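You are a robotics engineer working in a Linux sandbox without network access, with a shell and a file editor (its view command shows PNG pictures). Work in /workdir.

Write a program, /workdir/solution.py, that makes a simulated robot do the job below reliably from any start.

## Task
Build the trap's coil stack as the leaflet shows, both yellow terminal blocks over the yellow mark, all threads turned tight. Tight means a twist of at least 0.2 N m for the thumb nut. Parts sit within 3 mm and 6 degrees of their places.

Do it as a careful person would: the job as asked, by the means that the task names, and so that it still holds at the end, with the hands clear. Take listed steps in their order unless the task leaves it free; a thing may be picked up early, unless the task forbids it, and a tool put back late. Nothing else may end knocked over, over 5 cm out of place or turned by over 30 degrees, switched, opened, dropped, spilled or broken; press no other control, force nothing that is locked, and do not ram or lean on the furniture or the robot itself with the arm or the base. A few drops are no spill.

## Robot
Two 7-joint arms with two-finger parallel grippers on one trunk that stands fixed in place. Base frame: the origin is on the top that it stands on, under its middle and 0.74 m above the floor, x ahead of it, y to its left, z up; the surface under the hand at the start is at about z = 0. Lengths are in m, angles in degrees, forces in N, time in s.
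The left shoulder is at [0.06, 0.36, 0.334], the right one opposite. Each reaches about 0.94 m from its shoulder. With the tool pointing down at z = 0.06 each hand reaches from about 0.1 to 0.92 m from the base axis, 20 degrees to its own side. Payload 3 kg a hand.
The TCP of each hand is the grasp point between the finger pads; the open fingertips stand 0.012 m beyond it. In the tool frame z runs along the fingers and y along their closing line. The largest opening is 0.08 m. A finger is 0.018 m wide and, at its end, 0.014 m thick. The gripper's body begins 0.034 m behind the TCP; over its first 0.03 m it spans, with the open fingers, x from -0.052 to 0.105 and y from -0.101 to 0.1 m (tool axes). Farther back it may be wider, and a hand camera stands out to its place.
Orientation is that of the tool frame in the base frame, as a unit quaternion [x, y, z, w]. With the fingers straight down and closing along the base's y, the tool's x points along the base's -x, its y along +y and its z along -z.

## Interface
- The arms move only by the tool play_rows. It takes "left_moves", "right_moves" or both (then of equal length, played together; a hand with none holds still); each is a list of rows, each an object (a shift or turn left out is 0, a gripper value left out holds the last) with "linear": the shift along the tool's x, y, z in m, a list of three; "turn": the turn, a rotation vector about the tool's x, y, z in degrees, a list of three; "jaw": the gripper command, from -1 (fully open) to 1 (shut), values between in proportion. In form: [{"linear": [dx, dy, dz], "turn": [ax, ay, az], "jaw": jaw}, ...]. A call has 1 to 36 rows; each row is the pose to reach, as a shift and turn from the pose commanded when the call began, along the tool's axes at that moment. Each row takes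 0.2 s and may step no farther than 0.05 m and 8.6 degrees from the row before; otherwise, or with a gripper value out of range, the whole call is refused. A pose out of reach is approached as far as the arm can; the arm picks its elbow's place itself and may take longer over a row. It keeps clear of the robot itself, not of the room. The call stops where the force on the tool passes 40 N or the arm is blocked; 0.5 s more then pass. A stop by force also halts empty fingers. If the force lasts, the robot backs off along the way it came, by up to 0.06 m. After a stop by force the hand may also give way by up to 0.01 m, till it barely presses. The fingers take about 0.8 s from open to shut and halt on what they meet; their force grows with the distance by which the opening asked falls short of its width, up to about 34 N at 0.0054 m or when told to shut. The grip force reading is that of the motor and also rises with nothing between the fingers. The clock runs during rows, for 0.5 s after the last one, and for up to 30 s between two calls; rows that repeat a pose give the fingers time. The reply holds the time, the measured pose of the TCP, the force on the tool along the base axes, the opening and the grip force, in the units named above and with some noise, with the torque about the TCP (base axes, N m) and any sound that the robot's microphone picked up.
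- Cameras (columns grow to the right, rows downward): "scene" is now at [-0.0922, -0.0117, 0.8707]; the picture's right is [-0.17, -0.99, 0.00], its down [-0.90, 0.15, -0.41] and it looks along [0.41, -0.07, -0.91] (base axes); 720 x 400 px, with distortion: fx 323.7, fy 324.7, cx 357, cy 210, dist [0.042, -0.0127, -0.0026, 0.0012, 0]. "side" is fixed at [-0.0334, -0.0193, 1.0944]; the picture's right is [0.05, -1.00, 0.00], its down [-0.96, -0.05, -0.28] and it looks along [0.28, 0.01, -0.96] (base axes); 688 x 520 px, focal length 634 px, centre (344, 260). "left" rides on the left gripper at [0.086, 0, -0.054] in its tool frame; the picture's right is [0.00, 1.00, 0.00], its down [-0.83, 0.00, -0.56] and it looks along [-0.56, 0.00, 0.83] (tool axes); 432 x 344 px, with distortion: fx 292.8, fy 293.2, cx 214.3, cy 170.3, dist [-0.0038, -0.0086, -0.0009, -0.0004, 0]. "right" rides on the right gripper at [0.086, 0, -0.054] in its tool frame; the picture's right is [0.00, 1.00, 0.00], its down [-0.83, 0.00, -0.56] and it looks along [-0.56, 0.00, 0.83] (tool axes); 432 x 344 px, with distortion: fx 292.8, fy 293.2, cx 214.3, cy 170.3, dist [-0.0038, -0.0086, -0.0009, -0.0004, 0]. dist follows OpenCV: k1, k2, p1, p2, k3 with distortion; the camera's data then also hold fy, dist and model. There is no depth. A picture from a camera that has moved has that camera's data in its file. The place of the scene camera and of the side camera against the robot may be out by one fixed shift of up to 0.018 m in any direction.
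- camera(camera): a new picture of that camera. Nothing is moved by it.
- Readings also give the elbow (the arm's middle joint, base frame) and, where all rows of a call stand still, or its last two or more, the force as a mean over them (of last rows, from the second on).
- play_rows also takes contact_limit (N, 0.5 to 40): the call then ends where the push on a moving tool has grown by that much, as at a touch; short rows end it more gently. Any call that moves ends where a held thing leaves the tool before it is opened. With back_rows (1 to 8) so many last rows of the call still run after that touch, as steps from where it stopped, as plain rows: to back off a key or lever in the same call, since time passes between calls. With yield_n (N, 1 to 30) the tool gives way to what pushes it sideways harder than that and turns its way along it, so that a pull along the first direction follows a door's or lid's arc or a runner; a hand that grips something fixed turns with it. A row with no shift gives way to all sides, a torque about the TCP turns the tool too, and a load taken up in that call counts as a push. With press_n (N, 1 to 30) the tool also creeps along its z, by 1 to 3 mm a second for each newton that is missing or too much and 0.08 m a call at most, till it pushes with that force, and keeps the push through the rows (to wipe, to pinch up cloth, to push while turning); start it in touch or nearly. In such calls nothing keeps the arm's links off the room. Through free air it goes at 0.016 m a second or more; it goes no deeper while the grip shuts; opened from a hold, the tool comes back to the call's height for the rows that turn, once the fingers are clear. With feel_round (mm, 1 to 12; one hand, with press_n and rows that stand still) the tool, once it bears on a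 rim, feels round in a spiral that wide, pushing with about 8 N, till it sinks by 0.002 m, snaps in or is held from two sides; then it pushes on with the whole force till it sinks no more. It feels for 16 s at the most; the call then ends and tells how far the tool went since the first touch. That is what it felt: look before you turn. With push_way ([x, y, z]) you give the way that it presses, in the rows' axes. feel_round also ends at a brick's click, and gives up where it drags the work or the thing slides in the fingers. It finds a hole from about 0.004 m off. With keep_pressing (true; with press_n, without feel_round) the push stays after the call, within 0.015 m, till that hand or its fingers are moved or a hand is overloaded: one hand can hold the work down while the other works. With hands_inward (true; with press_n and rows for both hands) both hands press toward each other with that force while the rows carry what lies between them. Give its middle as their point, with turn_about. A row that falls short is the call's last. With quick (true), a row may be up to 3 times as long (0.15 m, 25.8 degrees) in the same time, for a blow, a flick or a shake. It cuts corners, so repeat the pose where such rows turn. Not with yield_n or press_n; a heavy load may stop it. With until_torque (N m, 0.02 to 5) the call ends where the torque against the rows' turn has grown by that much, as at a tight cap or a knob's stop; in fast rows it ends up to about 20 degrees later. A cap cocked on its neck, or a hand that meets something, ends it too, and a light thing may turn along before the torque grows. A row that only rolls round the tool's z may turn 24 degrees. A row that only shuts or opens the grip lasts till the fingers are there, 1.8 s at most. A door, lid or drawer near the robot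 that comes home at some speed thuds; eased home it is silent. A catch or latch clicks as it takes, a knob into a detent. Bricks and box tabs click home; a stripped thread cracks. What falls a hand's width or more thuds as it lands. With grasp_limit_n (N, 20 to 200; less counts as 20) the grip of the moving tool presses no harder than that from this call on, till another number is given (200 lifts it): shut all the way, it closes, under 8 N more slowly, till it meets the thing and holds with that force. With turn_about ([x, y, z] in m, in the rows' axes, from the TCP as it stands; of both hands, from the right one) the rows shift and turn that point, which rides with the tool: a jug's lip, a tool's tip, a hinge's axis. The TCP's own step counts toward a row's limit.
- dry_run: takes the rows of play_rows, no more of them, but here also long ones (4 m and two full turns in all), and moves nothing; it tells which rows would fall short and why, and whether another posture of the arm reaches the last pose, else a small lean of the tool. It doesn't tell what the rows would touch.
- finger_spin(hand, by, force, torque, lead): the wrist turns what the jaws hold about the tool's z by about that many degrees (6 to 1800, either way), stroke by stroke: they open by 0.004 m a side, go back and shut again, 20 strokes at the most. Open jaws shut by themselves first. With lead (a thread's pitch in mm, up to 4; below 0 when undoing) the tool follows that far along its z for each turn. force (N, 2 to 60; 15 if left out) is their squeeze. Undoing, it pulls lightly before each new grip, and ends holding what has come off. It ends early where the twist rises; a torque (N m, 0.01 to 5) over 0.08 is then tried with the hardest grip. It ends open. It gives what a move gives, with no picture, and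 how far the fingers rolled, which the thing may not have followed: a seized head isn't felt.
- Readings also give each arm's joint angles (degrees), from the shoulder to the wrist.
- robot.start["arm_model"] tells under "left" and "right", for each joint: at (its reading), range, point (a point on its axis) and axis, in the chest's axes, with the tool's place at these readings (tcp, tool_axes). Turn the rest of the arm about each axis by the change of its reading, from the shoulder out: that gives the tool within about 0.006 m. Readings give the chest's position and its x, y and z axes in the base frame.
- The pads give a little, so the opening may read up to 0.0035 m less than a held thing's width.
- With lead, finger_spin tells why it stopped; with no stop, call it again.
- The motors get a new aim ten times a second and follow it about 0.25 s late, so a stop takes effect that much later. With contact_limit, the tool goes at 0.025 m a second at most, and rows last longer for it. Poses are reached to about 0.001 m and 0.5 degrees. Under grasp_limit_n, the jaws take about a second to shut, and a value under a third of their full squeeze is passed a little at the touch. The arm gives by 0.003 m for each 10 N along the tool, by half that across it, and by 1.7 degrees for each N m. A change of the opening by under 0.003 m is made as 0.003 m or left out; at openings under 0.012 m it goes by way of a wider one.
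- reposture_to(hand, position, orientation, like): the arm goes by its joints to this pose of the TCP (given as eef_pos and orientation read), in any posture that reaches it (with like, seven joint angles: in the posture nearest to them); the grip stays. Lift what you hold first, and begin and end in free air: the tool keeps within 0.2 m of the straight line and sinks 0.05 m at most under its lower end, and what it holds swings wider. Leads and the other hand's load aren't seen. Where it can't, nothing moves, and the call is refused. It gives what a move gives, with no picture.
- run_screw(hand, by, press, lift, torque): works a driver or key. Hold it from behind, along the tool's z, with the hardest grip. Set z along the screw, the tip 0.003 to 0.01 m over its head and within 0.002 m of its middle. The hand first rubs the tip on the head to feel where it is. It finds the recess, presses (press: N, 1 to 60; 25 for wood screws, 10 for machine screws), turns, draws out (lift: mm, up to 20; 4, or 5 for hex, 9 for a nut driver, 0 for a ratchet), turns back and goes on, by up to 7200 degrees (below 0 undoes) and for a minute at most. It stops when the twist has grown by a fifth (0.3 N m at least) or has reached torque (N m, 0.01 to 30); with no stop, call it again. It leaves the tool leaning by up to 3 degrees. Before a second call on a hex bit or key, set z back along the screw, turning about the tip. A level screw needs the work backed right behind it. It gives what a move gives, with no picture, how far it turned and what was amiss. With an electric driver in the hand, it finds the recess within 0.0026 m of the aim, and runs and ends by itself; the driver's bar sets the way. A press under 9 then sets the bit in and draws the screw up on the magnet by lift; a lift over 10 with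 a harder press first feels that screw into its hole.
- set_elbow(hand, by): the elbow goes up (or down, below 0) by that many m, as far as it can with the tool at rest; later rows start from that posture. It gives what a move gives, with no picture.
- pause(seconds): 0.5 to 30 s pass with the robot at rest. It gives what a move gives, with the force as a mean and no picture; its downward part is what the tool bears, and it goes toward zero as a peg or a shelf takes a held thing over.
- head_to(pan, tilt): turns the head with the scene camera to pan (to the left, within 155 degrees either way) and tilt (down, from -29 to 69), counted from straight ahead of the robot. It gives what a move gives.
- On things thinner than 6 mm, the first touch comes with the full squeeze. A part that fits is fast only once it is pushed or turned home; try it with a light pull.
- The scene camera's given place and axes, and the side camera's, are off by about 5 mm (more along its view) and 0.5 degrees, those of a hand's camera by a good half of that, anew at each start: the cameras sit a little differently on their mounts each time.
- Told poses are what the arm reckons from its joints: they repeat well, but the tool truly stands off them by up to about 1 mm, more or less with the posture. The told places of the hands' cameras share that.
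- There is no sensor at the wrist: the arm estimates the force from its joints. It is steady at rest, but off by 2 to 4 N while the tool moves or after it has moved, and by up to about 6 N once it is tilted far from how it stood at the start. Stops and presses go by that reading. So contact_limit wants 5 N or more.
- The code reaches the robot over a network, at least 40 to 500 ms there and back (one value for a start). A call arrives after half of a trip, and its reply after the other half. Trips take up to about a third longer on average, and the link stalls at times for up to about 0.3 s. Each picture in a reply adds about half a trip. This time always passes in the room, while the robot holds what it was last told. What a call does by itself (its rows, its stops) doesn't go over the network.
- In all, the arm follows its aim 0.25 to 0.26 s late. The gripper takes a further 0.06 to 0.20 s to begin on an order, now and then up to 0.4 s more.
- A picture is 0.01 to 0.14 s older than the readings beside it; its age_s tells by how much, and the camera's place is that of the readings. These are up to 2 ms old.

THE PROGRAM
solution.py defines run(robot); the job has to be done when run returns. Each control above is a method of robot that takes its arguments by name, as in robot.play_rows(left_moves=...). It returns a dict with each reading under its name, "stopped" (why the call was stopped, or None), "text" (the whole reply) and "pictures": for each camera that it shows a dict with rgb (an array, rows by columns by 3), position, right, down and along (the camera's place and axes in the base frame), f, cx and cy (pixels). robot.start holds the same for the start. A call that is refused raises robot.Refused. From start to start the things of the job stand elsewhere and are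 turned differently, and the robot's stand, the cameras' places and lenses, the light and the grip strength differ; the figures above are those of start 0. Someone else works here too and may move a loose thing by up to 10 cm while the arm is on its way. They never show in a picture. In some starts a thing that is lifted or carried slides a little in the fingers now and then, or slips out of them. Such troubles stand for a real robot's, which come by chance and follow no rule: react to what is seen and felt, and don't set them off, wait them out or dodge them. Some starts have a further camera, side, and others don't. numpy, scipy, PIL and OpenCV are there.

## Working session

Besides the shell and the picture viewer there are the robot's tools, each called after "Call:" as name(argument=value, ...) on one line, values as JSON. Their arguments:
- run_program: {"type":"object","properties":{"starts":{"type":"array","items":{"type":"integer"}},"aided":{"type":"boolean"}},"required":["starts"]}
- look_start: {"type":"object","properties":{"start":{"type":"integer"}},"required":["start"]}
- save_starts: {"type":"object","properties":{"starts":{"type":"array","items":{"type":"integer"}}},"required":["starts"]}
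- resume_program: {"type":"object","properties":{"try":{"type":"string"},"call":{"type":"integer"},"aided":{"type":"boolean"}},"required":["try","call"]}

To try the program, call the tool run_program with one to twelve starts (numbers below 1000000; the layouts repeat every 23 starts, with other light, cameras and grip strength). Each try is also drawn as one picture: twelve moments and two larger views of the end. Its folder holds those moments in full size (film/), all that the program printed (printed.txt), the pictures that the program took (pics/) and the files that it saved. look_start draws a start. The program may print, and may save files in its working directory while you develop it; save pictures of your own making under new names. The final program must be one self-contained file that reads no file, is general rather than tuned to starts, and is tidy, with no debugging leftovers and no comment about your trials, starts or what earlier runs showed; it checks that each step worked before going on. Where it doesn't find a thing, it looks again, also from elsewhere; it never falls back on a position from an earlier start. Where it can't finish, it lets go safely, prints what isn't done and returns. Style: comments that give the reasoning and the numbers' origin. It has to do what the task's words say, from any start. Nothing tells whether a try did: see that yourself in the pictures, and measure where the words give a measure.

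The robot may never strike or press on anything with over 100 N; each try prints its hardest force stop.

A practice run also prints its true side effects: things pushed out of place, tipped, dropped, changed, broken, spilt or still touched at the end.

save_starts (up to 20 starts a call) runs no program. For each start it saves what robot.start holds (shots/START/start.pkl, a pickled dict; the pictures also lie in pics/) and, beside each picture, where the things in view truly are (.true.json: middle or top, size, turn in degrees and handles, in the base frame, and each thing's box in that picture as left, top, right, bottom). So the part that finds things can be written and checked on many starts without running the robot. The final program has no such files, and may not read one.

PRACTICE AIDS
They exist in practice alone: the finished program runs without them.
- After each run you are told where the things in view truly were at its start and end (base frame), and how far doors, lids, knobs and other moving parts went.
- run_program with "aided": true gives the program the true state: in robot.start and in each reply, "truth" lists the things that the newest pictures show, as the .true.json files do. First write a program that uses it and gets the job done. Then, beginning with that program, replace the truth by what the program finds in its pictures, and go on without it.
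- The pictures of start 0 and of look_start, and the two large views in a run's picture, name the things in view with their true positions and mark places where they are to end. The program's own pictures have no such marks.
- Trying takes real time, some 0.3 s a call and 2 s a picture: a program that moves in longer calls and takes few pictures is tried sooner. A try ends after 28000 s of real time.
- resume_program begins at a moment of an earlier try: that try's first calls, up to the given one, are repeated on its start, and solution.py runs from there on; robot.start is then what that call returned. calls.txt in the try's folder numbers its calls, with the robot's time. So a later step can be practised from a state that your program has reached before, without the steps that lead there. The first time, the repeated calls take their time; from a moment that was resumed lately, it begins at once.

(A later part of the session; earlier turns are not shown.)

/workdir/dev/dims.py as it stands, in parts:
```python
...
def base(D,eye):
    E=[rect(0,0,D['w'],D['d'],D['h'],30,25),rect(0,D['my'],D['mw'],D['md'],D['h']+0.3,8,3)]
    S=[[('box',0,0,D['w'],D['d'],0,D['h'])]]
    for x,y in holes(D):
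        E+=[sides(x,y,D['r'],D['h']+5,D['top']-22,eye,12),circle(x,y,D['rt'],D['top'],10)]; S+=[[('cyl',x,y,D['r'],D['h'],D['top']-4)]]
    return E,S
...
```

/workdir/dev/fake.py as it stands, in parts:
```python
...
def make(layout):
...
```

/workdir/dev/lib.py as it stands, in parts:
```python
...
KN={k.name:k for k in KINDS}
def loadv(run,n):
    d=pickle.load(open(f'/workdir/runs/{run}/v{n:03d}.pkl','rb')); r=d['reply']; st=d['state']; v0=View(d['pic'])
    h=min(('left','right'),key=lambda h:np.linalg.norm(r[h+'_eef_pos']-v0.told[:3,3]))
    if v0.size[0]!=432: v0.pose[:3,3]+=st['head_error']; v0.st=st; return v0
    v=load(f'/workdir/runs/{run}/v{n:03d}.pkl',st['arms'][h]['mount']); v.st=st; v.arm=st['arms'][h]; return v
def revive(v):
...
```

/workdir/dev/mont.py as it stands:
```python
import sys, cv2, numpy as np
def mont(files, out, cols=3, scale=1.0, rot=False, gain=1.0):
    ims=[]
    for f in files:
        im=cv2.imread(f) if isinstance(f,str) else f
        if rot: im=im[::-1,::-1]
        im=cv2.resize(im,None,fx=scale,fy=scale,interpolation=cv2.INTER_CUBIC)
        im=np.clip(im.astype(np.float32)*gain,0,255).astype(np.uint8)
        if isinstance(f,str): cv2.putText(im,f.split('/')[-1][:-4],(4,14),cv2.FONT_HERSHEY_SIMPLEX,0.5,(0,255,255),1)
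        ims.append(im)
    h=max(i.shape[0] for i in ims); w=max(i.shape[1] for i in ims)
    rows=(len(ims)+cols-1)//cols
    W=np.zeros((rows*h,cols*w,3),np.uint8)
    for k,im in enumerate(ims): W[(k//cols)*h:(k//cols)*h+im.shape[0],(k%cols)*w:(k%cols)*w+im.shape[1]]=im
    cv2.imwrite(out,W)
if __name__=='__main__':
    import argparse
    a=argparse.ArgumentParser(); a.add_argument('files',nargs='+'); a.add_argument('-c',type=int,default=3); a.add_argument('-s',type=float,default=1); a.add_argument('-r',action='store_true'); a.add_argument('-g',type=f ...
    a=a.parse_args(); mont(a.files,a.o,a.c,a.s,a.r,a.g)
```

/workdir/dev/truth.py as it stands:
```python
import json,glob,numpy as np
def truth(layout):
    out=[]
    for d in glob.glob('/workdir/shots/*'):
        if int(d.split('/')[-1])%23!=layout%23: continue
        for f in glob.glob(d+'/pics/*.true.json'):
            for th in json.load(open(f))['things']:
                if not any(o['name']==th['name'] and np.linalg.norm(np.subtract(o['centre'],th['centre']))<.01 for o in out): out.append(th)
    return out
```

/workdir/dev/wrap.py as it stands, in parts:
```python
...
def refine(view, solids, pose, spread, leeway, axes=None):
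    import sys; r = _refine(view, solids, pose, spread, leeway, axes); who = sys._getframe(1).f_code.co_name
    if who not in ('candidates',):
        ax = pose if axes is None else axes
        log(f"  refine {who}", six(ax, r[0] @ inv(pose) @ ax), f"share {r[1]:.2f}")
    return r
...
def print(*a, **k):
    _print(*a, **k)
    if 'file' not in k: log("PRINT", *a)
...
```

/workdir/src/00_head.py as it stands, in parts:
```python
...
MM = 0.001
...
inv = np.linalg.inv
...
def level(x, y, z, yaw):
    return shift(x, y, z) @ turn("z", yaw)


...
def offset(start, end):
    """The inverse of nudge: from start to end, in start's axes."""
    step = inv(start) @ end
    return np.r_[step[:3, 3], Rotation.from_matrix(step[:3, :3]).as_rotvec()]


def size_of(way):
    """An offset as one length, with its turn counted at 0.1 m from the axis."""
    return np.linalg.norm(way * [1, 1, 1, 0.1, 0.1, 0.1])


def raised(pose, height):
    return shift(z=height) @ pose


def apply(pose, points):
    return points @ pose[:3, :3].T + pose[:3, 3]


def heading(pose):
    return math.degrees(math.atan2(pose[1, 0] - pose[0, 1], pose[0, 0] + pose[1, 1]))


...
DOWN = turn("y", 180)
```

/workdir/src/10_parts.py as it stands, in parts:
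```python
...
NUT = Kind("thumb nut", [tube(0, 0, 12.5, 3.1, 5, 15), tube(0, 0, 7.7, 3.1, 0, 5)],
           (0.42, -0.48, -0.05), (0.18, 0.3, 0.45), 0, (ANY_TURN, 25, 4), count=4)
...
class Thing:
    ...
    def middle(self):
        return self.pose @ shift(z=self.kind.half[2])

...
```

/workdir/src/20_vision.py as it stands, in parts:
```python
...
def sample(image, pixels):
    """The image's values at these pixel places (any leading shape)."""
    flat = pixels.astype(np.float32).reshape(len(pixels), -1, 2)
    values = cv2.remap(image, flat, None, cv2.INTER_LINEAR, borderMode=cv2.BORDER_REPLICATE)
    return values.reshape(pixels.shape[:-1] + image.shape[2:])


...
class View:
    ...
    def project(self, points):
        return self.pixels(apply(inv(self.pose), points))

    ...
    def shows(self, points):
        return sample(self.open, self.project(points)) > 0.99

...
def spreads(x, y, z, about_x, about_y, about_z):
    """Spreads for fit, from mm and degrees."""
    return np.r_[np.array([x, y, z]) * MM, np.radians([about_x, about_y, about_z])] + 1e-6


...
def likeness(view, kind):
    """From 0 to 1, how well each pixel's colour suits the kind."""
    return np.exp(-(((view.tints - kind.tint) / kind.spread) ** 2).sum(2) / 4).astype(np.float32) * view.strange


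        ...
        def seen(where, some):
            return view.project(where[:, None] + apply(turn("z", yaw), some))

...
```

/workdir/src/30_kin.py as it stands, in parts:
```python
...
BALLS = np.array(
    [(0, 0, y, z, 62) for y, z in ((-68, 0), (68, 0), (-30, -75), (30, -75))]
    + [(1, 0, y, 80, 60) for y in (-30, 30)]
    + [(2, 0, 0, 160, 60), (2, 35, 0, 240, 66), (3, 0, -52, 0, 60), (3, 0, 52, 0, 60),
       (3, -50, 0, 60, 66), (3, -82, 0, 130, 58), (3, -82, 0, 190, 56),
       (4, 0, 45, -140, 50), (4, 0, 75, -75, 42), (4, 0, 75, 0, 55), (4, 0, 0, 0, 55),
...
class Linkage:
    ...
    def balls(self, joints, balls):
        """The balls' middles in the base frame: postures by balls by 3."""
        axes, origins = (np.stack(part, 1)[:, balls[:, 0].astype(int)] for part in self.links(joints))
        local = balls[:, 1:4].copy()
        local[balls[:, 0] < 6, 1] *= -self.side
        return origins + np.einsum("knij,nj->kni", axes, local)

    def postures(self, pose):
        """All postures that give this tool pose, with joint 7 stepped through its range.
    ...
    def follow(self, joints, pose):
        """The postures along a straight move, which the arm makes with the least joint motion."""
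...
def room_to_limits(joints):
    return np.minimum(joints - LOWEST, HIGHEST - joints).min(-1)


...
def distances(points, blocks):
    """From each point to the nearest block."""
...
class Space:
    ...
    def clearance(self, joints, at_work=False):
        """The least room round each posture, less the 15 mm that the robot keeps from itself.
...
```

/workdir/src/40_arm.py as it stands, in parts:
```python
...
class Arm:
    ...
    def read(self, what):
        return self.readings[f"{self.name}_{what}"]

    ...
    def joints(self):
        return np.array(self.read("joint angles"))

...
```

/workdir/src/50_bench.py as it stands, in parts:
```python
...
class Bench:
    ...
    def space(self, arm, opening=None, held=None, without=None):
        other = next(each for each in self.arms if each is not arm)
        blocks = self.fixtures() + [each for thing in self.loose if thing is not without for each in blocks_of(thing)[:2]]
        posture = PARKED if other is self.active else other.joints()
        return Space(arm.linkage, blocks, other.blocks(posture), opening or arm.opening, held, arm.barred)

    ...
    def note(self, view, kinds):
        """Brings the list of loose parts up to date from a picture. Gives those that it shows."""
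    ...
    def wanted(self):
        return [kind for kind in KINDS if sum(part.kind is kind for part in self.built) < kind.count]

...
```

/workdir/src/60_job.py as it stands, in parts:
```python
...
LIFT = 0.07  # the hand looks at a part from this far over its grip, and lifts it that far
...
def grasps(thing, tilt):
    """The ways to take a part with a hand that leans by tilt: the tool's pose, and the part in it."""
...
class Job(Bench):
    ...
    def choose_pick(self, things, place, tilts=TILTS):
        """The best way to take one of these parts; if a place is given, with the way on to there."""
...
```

View /workdir/pics/m.png

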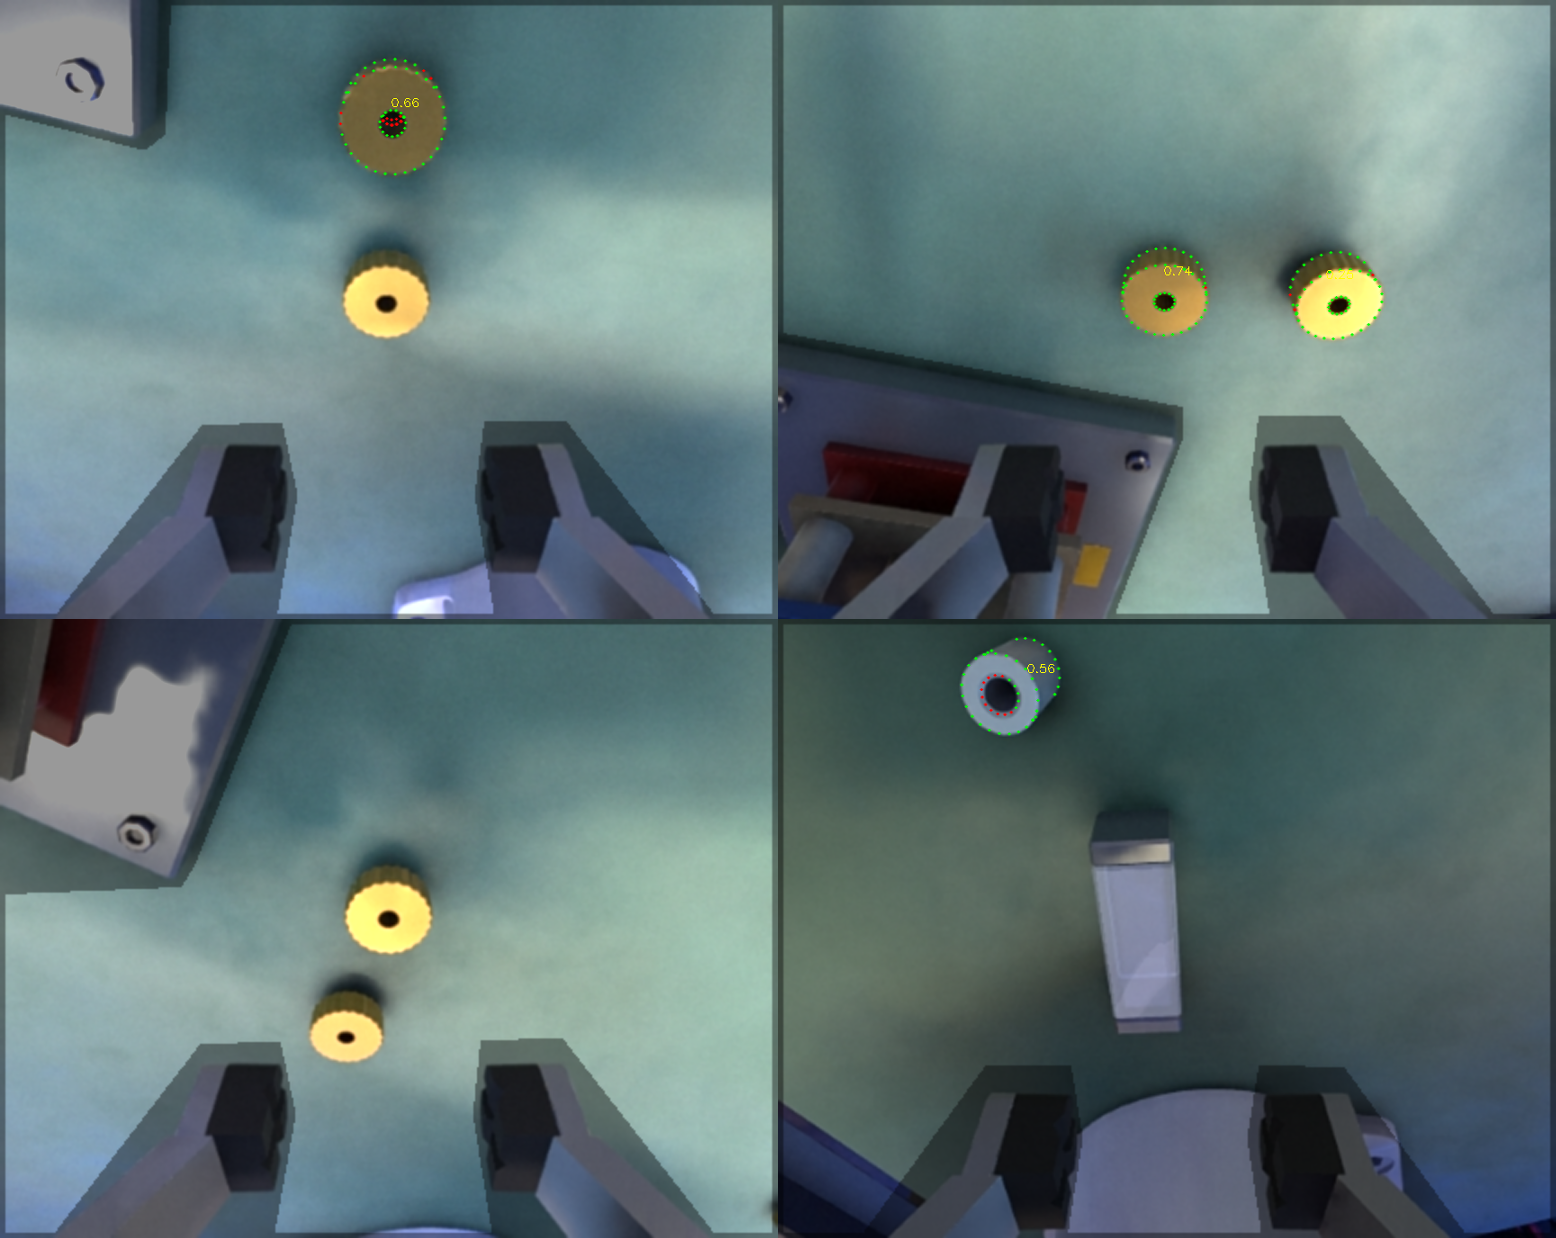

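```bash
cd /workdir && cat > dev/t_tint.py <<'E'
exec(open('/workdir/dev/lib.py').read())
import re
kind=KN[sys.argv[1]]
rows=[]
for f in sorted(glob.glob('/workdir/runs/01[02]_start*/v*.pkl')):
    run=f.split('/')[-2]; n=int(f[-7:-4]); s=int(run.split('start')[1]); v=loadv(run,n)
    if v.st['base'] is None or any(p[0]==kind.name for p in v.st['built']): continue
    for t in truth(s%23):
        if t['name']!=kind.name: continue
        pose=level(*t['centre'][:2],0,t['yaw'])
        c=apply(pose,kind.corners)
        if not v.shows(c).all() or (apply(inv(v.pose),c)[:,2]<0).any(): continue
        pose,share=refine(v,kind.solids,pose,spreads(3,3,0,0,0,0),3*MM)
        if share<.55: continue
        top=kind.solids[0].middle[2]+kind.solids[0].half[2]
        r=kind.half[0]*.7 if not kind.period else 0.006
        P=apply(pose,np.array([(r*math.cos(a),r*math.sin(a),top) for a in np.linspace(0,6,12)]))
        px=v.project(P); rows.append((run,n,np.median(sample(v.tints,px),0),np.median(sample(v.image,px),0),np.median(sample(likeness(v,kind),px))))
rows.sort(key=lambda r:r[4])
for r in rows[:25]+rows[25::10]: print(r[0],r[1],r[2].round(2),r[3].round(),round(float(r[4]),2))
print(len(rows))
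E
python dev/t_tint.py "thumb nut"; python - <<'E'
exec(open('/workdir/dev/lib.py').read())
v=loadv('012_start4',178); j=revive(v); a=j.active; seen=j.note(v,j.wanted())
print([(t.kind.name,t.pose[:2,3]) for t in j.loose])
thing=seen[0]; g,h=min(grasps(thing,0),key=lambda e:size_of(offset(raised(a.aim,-LIFT),e[0])))
path=a.joints()[None]
for pose in [raised(g,LIFT/2),g]: path=np.vstack([path,a.linkage.follow(path[-1],pose)])
sp=j.space(a,None,without=thing); print(path[[0,-1]],room_to_limits(path).min(),np.abs(np.diff(path,axis=0)).max(),sp.clearance(path,True))
m=a.linkage.balls(path[-1:],sp.hand)[0]; d=distances(m,sp.blocks)-sp.hand[:,4]; print(d.argmin(),d.min(),sp.hand[d.argmin()], [ (i,distances(m[d.argmin()][None],[b])) for i,b in enumerate(sp.blocks) if distances(m[d.argmin()][None],[b])<0.04])
E
```

```text
012_start4 205 [ 0.55 -0.69  0.91] [221. 174.  87.] 0.25
012_start4 197 [ 0.54 -0.69  0.91] [226. 179.  90.] 0.25
012_start4 189 [ 0.55 -0.69  0.9 ] [234. 185.  93.] 0.26
012_start4 181 [ 0.54 -0.68  0.88] [241. 191.  96.] 0.27
012_start4 202 [ 0.46 -0.65  0.79] [222. 174.  87.] 0.37
012_start4 186 [ 0.45 -0.65  0.77] [239. 188.  94.] 0.4
012_start4 178 [ 0.45 -0.64  0.77] [242. 189.  95.] 0.4
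012_start4 176 [ 0.53 -0.67  0.7 ] [215. 172.  90.] 0.41
012_start4 194 [ 0.46 -0.65  0.75] [231. 181.  91.] 0.41
012_start4 192 [ 0.54 -0.68  0.69] [200. 161.  84.] 0.42
012_start4 5 [ 0.22 -0.23  0.07] [120. 131. 108.] 0.43
012_start4 184 [ 0.53 -0.67  0.67] [199. 159.  83.] 0.43
012_start4 200 [ 0.53 -0.66  0.68] [217. 175.  92.] 0.43
010_start4 5 [ 0.22 -0.23  0.05] [136. 144. 112.] 0.48
012_start4 205 [ 0.53 -0.6   0.62] [208. 164.  94.] 0.5
012_start4 197 [ 0.52 -0.6   0.62] [209. 165.  95.] 0.51
012_start4 189 [ 0.52 -0.6   0.62] [216. 171.  98.] 0.51
012_start4 181 [ 0.52 -0.6   0.61] [224. 177. 102.] 0.53
012_start2 16 [ 0.41 -0.54 -0.09] [74. 81. 53.] 0.55
010_start13 12 [ 0.4  -0.58  0.62] [208. 170.  94.] 0.55
012_start2 5 [ 0.34 -0.54  0.57] [239. 199. 117.] 0.59
012_start2 7 [ 0.38 -0.57  0.49] [240. 191. 111.] 0.67
012_start4 33 [ 0.4  -0.58  0.4 ] [239. 188.  97.] 0.76
010_start4 32 [ 0.4  -0.58  0.39] [246. 194. 100.] 0.76
012_start4 155 [ 0.43 -0.59  0.36] [166. 132.  68.] 0.78
012_start4 135 [ 0.42 -0.6   0.35] [183. 144.  75.] 0.79
010_start4 75 [ 0.42 -0.59  0.26] [203. 159.  83.] 0.86
012_start4 178 [ 0.47 -0.57  0.15] [136. 108.  59.] 0.91
010_start0 5 [ 0.41 -0.55  0.17] [125. 101.  47.] 0.93
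010_start13 16 [ 0.45 -0.51  0.09] [117.  98.  61.] 0.96
010_start13 16 [ 0.42 -0.47  0.01] [96. 84. 59.] 0.98
76
[('thumb nut', array([ 0.295, -0.197])), ('thumb nut', array([ 0.244, -0.209])), ('thumb nut', array([ 0.285, -0.45 ]))]
[[  38.6     35.3     28.9    113.3    -26.9     38.2   -170.3  ]
 [  42.314   43.499   23.965  111.068  -31.807   32.036 -167.082]] 38.69999999999999 1.464278212825235 [0.057 0.057 0.048 0.036 0.025 0.025 0.025 0.014 0.005 0.001 0.001]
38 0.0014060912057757384 [6.    0.    0.027 0.002 0.011] [(31, array([0.012], dtype=float32)), (32, array([0.019], dtype=float32))]
```

```bash
cd /workdir && grep -l "left the tool" runs/*/printed.txt runs/*/log.txt 2>/dev/null; grep -h -B2 -A2 "left the tool" runs/*/printed.txt | cut -c1-260 | head -30; python - <<'E'
exec(open('/workdir/dev/fake.py').read().split("if __name__")[0])
for L in range(23):
    j=make(L); out=[]
    for t in j.loose:
        p=j.choose_pick([t],None,tilts=[0])
        if p is None or p.cost>3:
            q=j.choose_pick([t],None)
            out.append(f"{t.kind.name} {t.pose[:2,3]*1e3} y{heading(t.pose):.0f} up:{p and round(p.cost,1)} any:{q and (q.arm.name[0],q.tilt,round(q.cost,1))}")
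    print(L,'base',j.base[:2,3],*out,sep='\n    ' if out else ' ',flush=True)
E
```

```text
runs/008_start0/printed.txt
runs/009_start0/printed.txt
down     t=152 z=31.4 e=[-0.4 -0.1  0.4] a=[ 0.1 -0.1 -0.1] F=[0.6, 0.3, 1.8] gap=0.034 gf=0.0 
jaw      t=154 z=31.6 e=[-0.3 -0.1  0.6] a=[ 0.1 -0.1 -0.1] F=[0.4, 0.2, 2.3] gap=0.0149 gf=34.2 
lift     t=156 z=89.7 e=[-1.000e-01 -5.000e-01 -1.103e+02] a=[ 0.1 -0.1 -0.1] F=[1.1, -1.2, -0.4] gap=0.0 gf=26.3 stopped in row 4 (right hand): the held thing left the tool; the commanded pose is now the measured one
over     t=161 z=141.5 e=[ 0.  -0.7  0.2] a=[ 0.1 -0.2  0.2] F=[2.6, 0.4, 0.4] gap=0.0 gf=26.5 
enter    t=164 z=129.6 e=[ 0.2 -0.3  0.3] a=[ 0.1 -0.2  0.2] F=[2.4, 1.2, 1.1] gap=0.0 gf=26.7 
--
jaw      t=194 z=76.4 e=[ 0.1 -0.1  0.4] a=[0.  0.  0.2] F=[1.1, 1.2, 0.6] gap=0.0343 gf=0.0 
jaw      t=205 z=18.3 e=[-0.1 -0.4  0.3] a=[-0.  -0.1  0.1] F=[1.3, 0.0, 3.0] gap=0.0739 gf=33.6 
lift     t=207 z=116.0 e=[ -0.1  -0.1 -84. ] a=[ 0.1 -0.1 -0. ] F=[1.9, 0.7, 1.8] gap=0.0238 gf=0.1 stopped in row 6 (right hand): the held thing left the tool; the commanded pose is now the measured one
enter    t=214 z=117.7 e=[ 0.1  0.1 -0.3] a=[-0.1  0.  -0. ] F=[0.7, -0.4, 0.8] gap=0.0 gf=26.2 
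seat     t=216 z=85.0 e=[ 0.2 -0.1  0. ] a=[-0.1  0.  -0. ] F=[1.4, -0.1, 1.9] gap=0.0 gf=26.6 
0
    base
    [ 0.35 -0.05]
    spacer sleeve [113. 217.] y0 up:None any:('r', -15, np.float64(2.4))
1
    base
    [0.35 0.05]
    thumb nut [ 172. -343.] y0 up:None any:None
2
    base
    [0.35 0.15]
    spacer sleeve [243. 450.] y0 up:None any:('r', 30, np.float64(4.1))
3
    base
    [ 0.3 -0.1]
    glass cell [ 68. 222.] y153 up:None any:None
    thumb nut [ 202. -511.] y0 up:4.1 any:('r', 0, np.float64(4.1))
4
    base
    [ 0.35 -0.05]
    spacer sleeve [228. 366.] y0 up:None any:('r', -15, np.float64(2.7))
5
    base
    [ 0.35 -0.05]
    spacer sleeve [164. 297.] y0 up:None any:('r', -30, np.float64(3.8))
6
    base
    [0.35 0.05]
    spacer sleeve [219. 439.] y0 up:None any:('r', -30, np.float64(4.5))
    spacer sleeve [214. 393.] y0 up:None any:('r', -30, np.float64(4.1))
    thumb nut [ 208. -360.] y0 up:None any:('l', -15, np.float64(2.9))
7
    base
    [ 0.35 -0.15]
    spacer sleeve [189. 263.] y0 up:None any:('r', 15, np.float64(3.1))
    thumb nut [ 193. -269.] y0 up:None any:('l', 15, np.float64(2.9))
8
    base
    [ 0.35 -0.15]
    clamp plate [ 204. -457.] y131 up:None any:('r', -15, np.float64(4.7))
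9
    base
    [0.35 0.15]
    red coil [132. 184.] y-135 up:None any:('r', 15, np.float64(2.4))
    glass cell [342. 431.] y-149 up:3.1 any:('l', 0, np.float64(3.1))
    spacer sleeve [151. 563.] y0 up:None any:('l', -15, np.float64(4.2))
10
    base
    [0.35 0.15]
    clamp plate [  57. -192.] y-166 up:None any:('l', -15, np.float64(2.7))
    spacer sleeve [255. 500.] y0 up:3.1 any:('l', 0, np.float64(3.1))
11
    base
    [ 0.35 -0.05]
    red coil [ 75. 186.] y141 up:None any:('r', -15, np.float64(3.4))
    thumb nut [ 167. -369.] y0 up:None any:None
12
    base
    [0.35  0.135]
    thumb nut [179. 232.] y0 up:None any:('r', 15, np.float64(2.4))
13
    base
    [ 0.35 -0.05]
    red coil [ 99. 164.] y24 up:None any:('r', 15, np.float64(2.7))
    spacer sleeve [177. 480.] y0 up:None any:('l', -15, np.float64(5.3))
    thumb nut [ 213. -333.] y0 up:None any:('l', -15, np.float64(2.6))
14
    base
    [0.35 0.05]
    spacer sleeve [335. 467.] y0 up:3.2 any:('l', 0, np.float64(3.2))
15
    base
    [0.35 0.15]
    blue coil [141. -13.] y7 up:None any:('l', 30, np.float64(3.6))
    spacer sleeve [206. 311.] y0 up:None any:('r', -15, np.float64(2.3))
16
    base
    [ 0.35 -0.15]
    blue coil [ 196. -464.] y-33 up:None any:('r', 45, np.float64(7.8))
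    glass cell [165. 257.] y-20 up:None any:('r', -15, np.float64(2.3))
    spacer sleeve [241. 362.] y0 up:None any:('r', 15, np.float64(2.9))
17
    base
    [0.35 0.05]
    spacer sleeve [248. 416.] y0 up:None any:('r', 15, np.float64(3.3))
    spacer sleeve [182. 441.] y0 up:None any:('l', -15, np.float64(5.9))
18
    base
    [ 0.35 -0.15]
    glass cell [106. 229.] y120 up:None any:('r', -30, np.float64(4.3))
19
    base
    [0.3 0. ]
    red coil [116. 176.] y-7 up:None any:('r', 15, np.float64(2.5))
    spacer sleeve [222. 467.] y0 up:None any:('l', -15, np.float64(4.8))
    thumb nut [  14. -103.] y0 up:None any:('l', -15, np.float64(4.6))
    thumb nut [ 230. -398.] y0 up:None any:('l', -15, np.float64(3.3))
20 base [ 0.35 -0.05]
21 base [0.35 0.15]
22
    base
    [0.35 0.15]
    thumb nut [ 102. -164.] y0 up:None any:('l', 15, np.float64(2.4))
```

```bash
cd /workdir && cat > dev/t_hard.py <<'E'
exec(open('/workdir/dev/fake.py').read().split("if __name__")[0])
def parts(sp,joints):
    balls=sp.hand; link,radius=balls[:,0],balls[:,4]; m=sp.linkage.balls(joints,balls)
    def room(f,b):
        d=distances(m[:,link>=f],b)-radius[link>=f]; return d.min(1),np.flatnonzero(link>=f)[d.argmin(1)]
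    h=(m[...,2]-radius-np.where(link<6,.06,0))[:,:len(BALLS)]
    o,i=link>=4,link<=2
    pr=(np.linalg.norm(m[:,o,None]-m[:,None,i],axis=3)-radius[o,None]-radius[i]).min((1,2))
    return dict(things=room(1,sp.blocks),table=(h.min(1),h.argmin(1)),pairs=(pr,pr*0),own=room(3,sp.own),other=room(2,sp.other))
for L,name,xy in [(1,'thumb nut',(172,-343)),(11,'thumb nut',(167,-369)),(3,'glass cell',(68,222)),(16,'blue coil',(196,-464)),(17,'spacer sleeve',(182,441))]:
    j=make(L); t=min(j.loose,key=lambda t:np.linalg.norm(t.pose[:2,3]*1e3-xy))
    if name=='thumb nut': j.loose=[x for x in j.loose if x.kind is NUT]
    print(L,name)
    for a in j.arms:
      sp=j.space(a,t.kind.opening,without=t)
      for tilt in (0,15,-15,-22,22,30,-30,45,-45,55):
        best=None
        for g,h in grasps(t,tilt):
            o=a.linkage.postures(g); o=o[room_to_limits(o)>3]
            if not len(o): continue
            P=parts(sp,o); s=np.min([P[k][0] for k in('pairs','own','other')],0); th=np.minimum(P['things'][0],P['table'][0]); sc=np.minimum(s,th*5)
            k=sc.argmax()
            if best is None or sc[k]>best[0]: best=(sc[k],round(heading(g@DOWN)),{n:(round(v[0][k]*1e3),int(v[1][k])) for n,v in P.items()},o[k].round())
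        if best and best[0]>-.003: print('  ',a.name,tilt,f'{best[0]*1e3:.0f}',*best[1:])
E
python dev/t_hard.py
```

```text
1 thumb nut
   left -15 9 -150 {'things': (61, 26), 'table': (28, 26), 'pairs': (211, 0), 'own': (218, 8), 'other': (9, 25)} [ 48.  62.  37.  87. -28.  38. -60.]
   left -22 16 -150 {'things': (54, 26), 'table': (16, 26), 'pairs': (212, 0), 'own': (218, 8), 'other': (16, 25)} [ 45.  62.  38.  89. -21.  34. -68.]
   left 30 1 60 {'things': (75, 29), 'table': (32, 25), 'pairs': (197, 0), 'own': (216, 8), 'other': (1, 34)} [  39.   64.   41.   98.  -43.   13. -204.]
   left -30 13 165 {'things': (62, 26), 'table': (3, 26), 'pairs': (225, 0), 'own': (205, 8), 'other': (25, 38)} [-135.  -80. -126.   61.  -31.   73. -110.]
   left 45 14 45 {'things': (32, 9), 'table': (17, 25), 'pairs': (237, 0), 'own': (230, 8), 'other': (14, 26)} [72. 52.  6. 93. 75. 35. 55.]
   left 55 25 0 {'things': (52, 20), 'table': (5, 25), 'pairs': (239, 0), 'own': (206, 8), 'other': (27, 26)} [52. 77. 31. 55. 19. 76. 58.]
   right -15 9 -150 {'things': (61, 26), 'table': (28, 26), 'pairs': (11, 0), 'own': (9, 25), 'other': (407, 9)} [  35.   24.  -39.  170. -122.   -8.  -90.]
   right -22 16 -150 {'things': (54, 26), 'table': (16, 26), 'pairs': (18, 0), 'own': (16, 25), 'other': (348, 9)} [  59.   38.  -53.  166. -117.  -24.  -88.]
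   right 30 1 60 {'things': (75, 29), 'table': (32, 25), 'pairs': (75, 0), 'own': (1, 34), 'other': (343, 9)} [  46.   35.   -4.  155.  160.  -20. -178.]
   right -30 13 180 {'things': (44, 26), 'table': (3, 26), 'pairs': (106, 0), 'own': (25, 25), 'other': (441, 9)} [  18.   36.  -19.  152. -155.  -26.  -26.]
   right 45 14 -30 {'things': (7, 9), 'table': (17, 25), 'pairs': (75, 0), 'own': (14, 26), 'other': (201, 9)} [ 95.  74. -63. 166.  83. 103. -40.]
   right 55 25 30 {'things': (26, 9), 'table': (5, 25), 'pairs': (79, 0), 'own': (25, 38), 'other': (249, 9)} [-87. -41. 131. 163.  40.  60. -38.]
11 thumb nut
   left -15 4 -150 {'things': (75, 24), 'table': (28, 26), 'pairs': (213, 0), 'own': (211, 8), 'other': (4, 29)} [ 45.  71.  47.  78. -42.  46. -54.]
   left -22 11 -150 {'things': (78, 24), 'table': (16, 26), 'pairs': (215, 0), 'own': (212, 8), 'other': (11, 25)} [ 45.  69.  44.  81. -29.  39. -64.]
   left 30 0 45 {'things': (100, 23), 'table': (32, 25), 'pairs': (219, 0), 'own': (219, 8), 'other': (0, 34)} [ 51.  61.  32.  90.   0.  22. 110.]
   left -30 13 -165 {'things': (66, 24), 'table': (3, 26), 'pairs': (222, 0), 'own': (208, 8), 'other': (20, 25)} [ 43.  74.  48.  74. -22.  49. -86.]
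   left 45 8 45 {'things': (24, 9), 'table': (17, 25), 'pairs': (240, 0), 'own': (227, 8), 'other': (8, 38)} [73. 55.  6. 87. 72. 35. 60.]
   left 55 21 0 {'things': (51, 23), 'table': (5, 25), 'pairs': (236, 0), 'own': (199, 8), 'other': (21, 26)} [67. 87.  6. 29. 44. 90. 58.]
   right -15 4 150 {'things': (88, 26), 'table': (28, 26), 'pairs': (12, 0), 'own': (4, 25), 'other': (551, 6)} [ -19.   22.  -17.  171. -123.   -6.  -64.]
   right -22 11 -150 {'things': (78, 24), 'table': (16, 26), 'pairs': (11, 0), 'own': (11, 25), 'other': (370, 9)} [  51.   36.  -52.  167. -119.  -19.  -94.]
   right 30 0 45 {'things': (88, 16), 'table': (32, 25), 'pairs': (72, 0), 'own': (0, 34), 'other': (374, 9)} [  31.   35.   -3.  155.  160.  -20. -176.]
   right -30 13 -150 {'things': (80, 24), 'table': (3, 26), 'pairs': (98, 0), 'own': (14, 35), 'other': (430, 9)} [  8.  35.  13. 155. 149. -24.  24.]
   right 45 9 -45 {'things': (71, 29), 'table': (17, 25), 'pairs': (73, 0), 'own': (9, 26), 'other': (225, 9)} [ 82.  76. -63. 167.  85. 106. -40.]
   right 55 21 -15 {'things': (10, 9), 'table': (5, 25), 'pairs': (77, 0), 'own': (21, 26), 'other': (206, 9)} [ 94.  85. -60. 158.  74. 109. -53.]
3 glass cell
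   left -22 1 153 {'things': (23, 26), 'table': (25, 26), 'pairs': (3, 0), 'own': (1, 29), 'other': (284, 9)} [  88.   31.  -38.  169. -106.  -28.  -54.]
   left 22 1 -27 {'things': (53, 25), 'table': (48, 25), 'pairs': (75, 0), 'own': (1, 34), 'other': (342, 9)} [  58.   27.   -9.  162. -134.  -17. -204.]
   left 30 9 -27 {'things': (46, 25), 'table': (41, 25), 'pairs': (89, 0), 'own': (9, 34), 'other': (317, 9)} [  63.   33.  -14.  157. -135.  -26. -204.]
   left -30 9 153 {'things': (14, 26), 'table': (11, 26), 'pairs': (80, 0), 'own': (9, 29), 'other': (298, 9)} [  71.   34.  -23.  159. -127.  -29.  -34.]
   left 45 22 -27 {'things': (14, 13), 'table': (25, 25), 'pairs': (75, 0), 'own': (22, 34), 'other': (252, 14)} [155.  55. -66. 167.  80.  90. -28.]
   left 55 28 -27 {'things': (9, 10), 'table': (13, 25), 'pairs': (95, 0), 'own': (28, 24), 'other': (241, 14)} [129.  40. -54. 162.  63.  78. -24.]
   right -22 1 153 {'things': (7, 10), 'table': (25, 26), 'pairs': (207, 0), 'own': (249, 8), 'other': (1, 29)} [  82.   35.    6.  120.   48.   22. -110.]
   right 22 1 -27 {'things': (7, 10), 'table': (48, 25), 'pairs': (207, 0), 'own': (249, 8), 'other': (1, 34)} [ 82.  35.   6. 120.  48.  22.  70.]
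   right 30 9 -27 {'things': (46, 25), 'table': (41, 25), 'pairs': (202, 0), 'own': (243, 8), 'other': (9, 34)} [ 58.  40.  29. 122.  40.  17.  68.]
   right -30 9 153 {'things': (14, 26), 'table': (11, 26), 'pairs': (202, 0), 'own': (243, 8), 'other': (9, 29)} [  58.   40.   29.  122.   40.   17. -112.]
   right 45 22 -27 {'things': (32, 25), 'table': (25, 25), 'pairs': (204, 0), 'own': (232, 8), 'other': (22, 34)} [ 39.  49.  44. 121.  45.  18.  54.]
   right 55 28 -27 {'things': (23, 25), 'table': (13, 25), 'pairs': (216, 0), 'own': (241, 8), 'other': (28, 24)} [ 60.  41.  19. 117.  78.  42.  31.]
16 blue coil
   left -30 7 -135 {'things': (46, 26), 'table': (5, 26), 'pairs': (224, 0), 'own': (190, 8), 'other': (7, 15)} [ 52.  94.  66.  43. -49.  51. -54.]
   left 45 14 45 {'things': (6, 9), 'table': (19, 25), 'pairs': (247, 0), 'own': (208, 9), 'other': (14, 24)} [79. 76. -7. 50. 67. 48. 79.]
   left 55 18 45 {'things': (17, 9), 'table': (7, 25), 'pairs': (248, 0), 'own': (208, 9), 'other': (18, 24)} [76. 76. -4. 51. 77. 50. 68.]
   right 0 -2 69 {'things': (63, 26), 'table': (51, 23), 'pairs': (37, 0), 'own': (-2, 34), 'other': (442, 9)} [  21.   18.  -29.  171.  128.   11. -204.]
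   right 15 7 -111 {'things': (70, 34), 'table': (47, 25), 'pairs': (53, 0), 'own': (7, 29), 'other': (584, 6)} [ -84.   23.    8.  166. -122.   -6. -204.]
   right -15 7 69 {'things': (48, 26), 'table': (30, 26), 'pairs': (18, 0), 'own': (7, 34), 'other': (580, 6)} [ -92.   22.   11.  170. -108.   -3.  -42.]
   right -22 11 69 {'things': (43, 26), 'table': (19, 26), 'pairs': (13, 0), 'own': (11, 34), 'other': (589, 6)} [-44.  31. -31. 167. -99. -29. -47.]
   right 22 11 -111 {'things': (63, 34), 'table': (42, 25), 'pairs': (70, 0), 'own': (11, 29), 'other': (595, 6)} [ -74.   28.   -4.  162. -123.  -17. -204.]
   right 30 17 -111 {'things': (54, 34), 'table': (35, 25), 'pairs': (93, 0), 'own': (17, 23), 'other': (609, 6)} [ -67.   34.  -11.  157. -125.  -27. -204.]
   right -30 17 69 {'things': (39, 26), 'table': (5, 26), 'pairs': (78, 0), 'own': (17, 24), 'other': (608, 6)} [ -61.   35.  -18.  158. -119.  -30.  -30.]
   right 45 24 -111 {'things': (37, 34), 'table': (19, 25), 'pairs': (85, 0), 'own': (24, 23), 'other': (460, 6)} [ 33.  71. -67. 165.  92. 108. -20.]
   right 55 28 -111 {'things': (26, 34), 'table': (7, 25), 'pairs': (117, 0), 'own': (28, 23), 'other': (480, 6)} [ 25.  79. -64. 159.  88. 121. -26.]
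17 spacer sleeve
   left 0 26 -120 {'things': (30, 38), 'table': (63, 24), 'pairs': (26, 0), 'own': (26, 25), 'other': (552, 6)} [ -57.   13.    6.  170. -151.    3.  -20.]
   left 15 21 75 {'things': (30, 35), 'table': (59, 25), 'pairs': (83, 0), 'own': (21, 26), 'other': (569, 6)} [ -45.   22.  -14.  163. -140.  -14. -204.]
   left -15 41 -120 {'things': (30, 39), 'table': (42, 26), 'pairs': (45, 0), 'own': (41, 25), 'other': (555, 6)} [ -20.   24.  -36.  164. -126.  -19.  -50.]
   left -22 49 -120 {'things': (30, 39), 'table': (31, 26), 'pairs': (65, 0), 'own': (49, 25), 'other': (557, 6)} [ -12.   33.  -42.  159. -126.  -30.  -48.]
   left 22 27 -15 {'things': (28, 25), 'table': (54, 25), 'pairs': (82, 0), 'own': (27, 29), 'other': (488, 9)} [  -3.   27.   -5.  156.  160.  -19. -184.]
   left 30 35 -15 {'things': (20, 25), 'table': (47, 25), 'pairs': (87, 0), 'own': (35, 29), 'other': (492, 9)} [  -2.   32.   -4.  151.  161.  -26. -182.]
   left -30 53 180 {'things': (18, 26), 'table': (17, 26), 'pairs': (111, 0), 'own': (53, 38), 'other': (482, 9)} [  16.   39.  -38.  150. -155.  -30.  -47.]
   left 45 48 75 {'things': (30, 35), 'table': (31, 25), 'pairs': (81, 0), 'own': (48, 26), 'other': (356, 9)} [ 56.  89. -68. 162.  85. 119. -38.]
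   left 55 60 45 {'things': (17, 29), 'table': (19, 25), 'pairs': (87, 0), 'own': (60, 26), 'other': (321, 9)} [ 63.  93. -65. 152.  71. 118. -54.]
   right -22 -2 150 {'things': (15, 26), 'table': (31, 26), 'pairs': (222, 0), 'own': (193, 8), 'other': (-2, 15)} [ 51.  94.  74.  44. -61.  64. -62.]
   right 30 14 -30 {'things': (20, 25), 'table': (47, 25), 'pairs': (224, 0), 'own': (196, 8), 'other': (14, 29)} [ 49.  90.  65.  49. -44.  57. 112.]
   right -30 14 150 {'things': (9, 26), 'table': (17, 26), 'pairs': (224, 0), 'own': (196, 8), 'other': (14, 34)} [ 49.  90.  65.  49. -44.  57. -68.]
   right 45 20 -30 {'things': (4, 25), 'table': (31, 25), 'pairs': (247, 0), 'own': (208, 9), 'other': (25, 23)} [ 81.  75. -15.  50.  69.  63.  70.]
   right 55 4 -45 {'things': (3, 25), 'table': (19, 25), 'pairs': (248, 0), 'own': (215, 8), 'other': (4, 23)} [74. 67.  2. 65. 76. 46. 62.]
```

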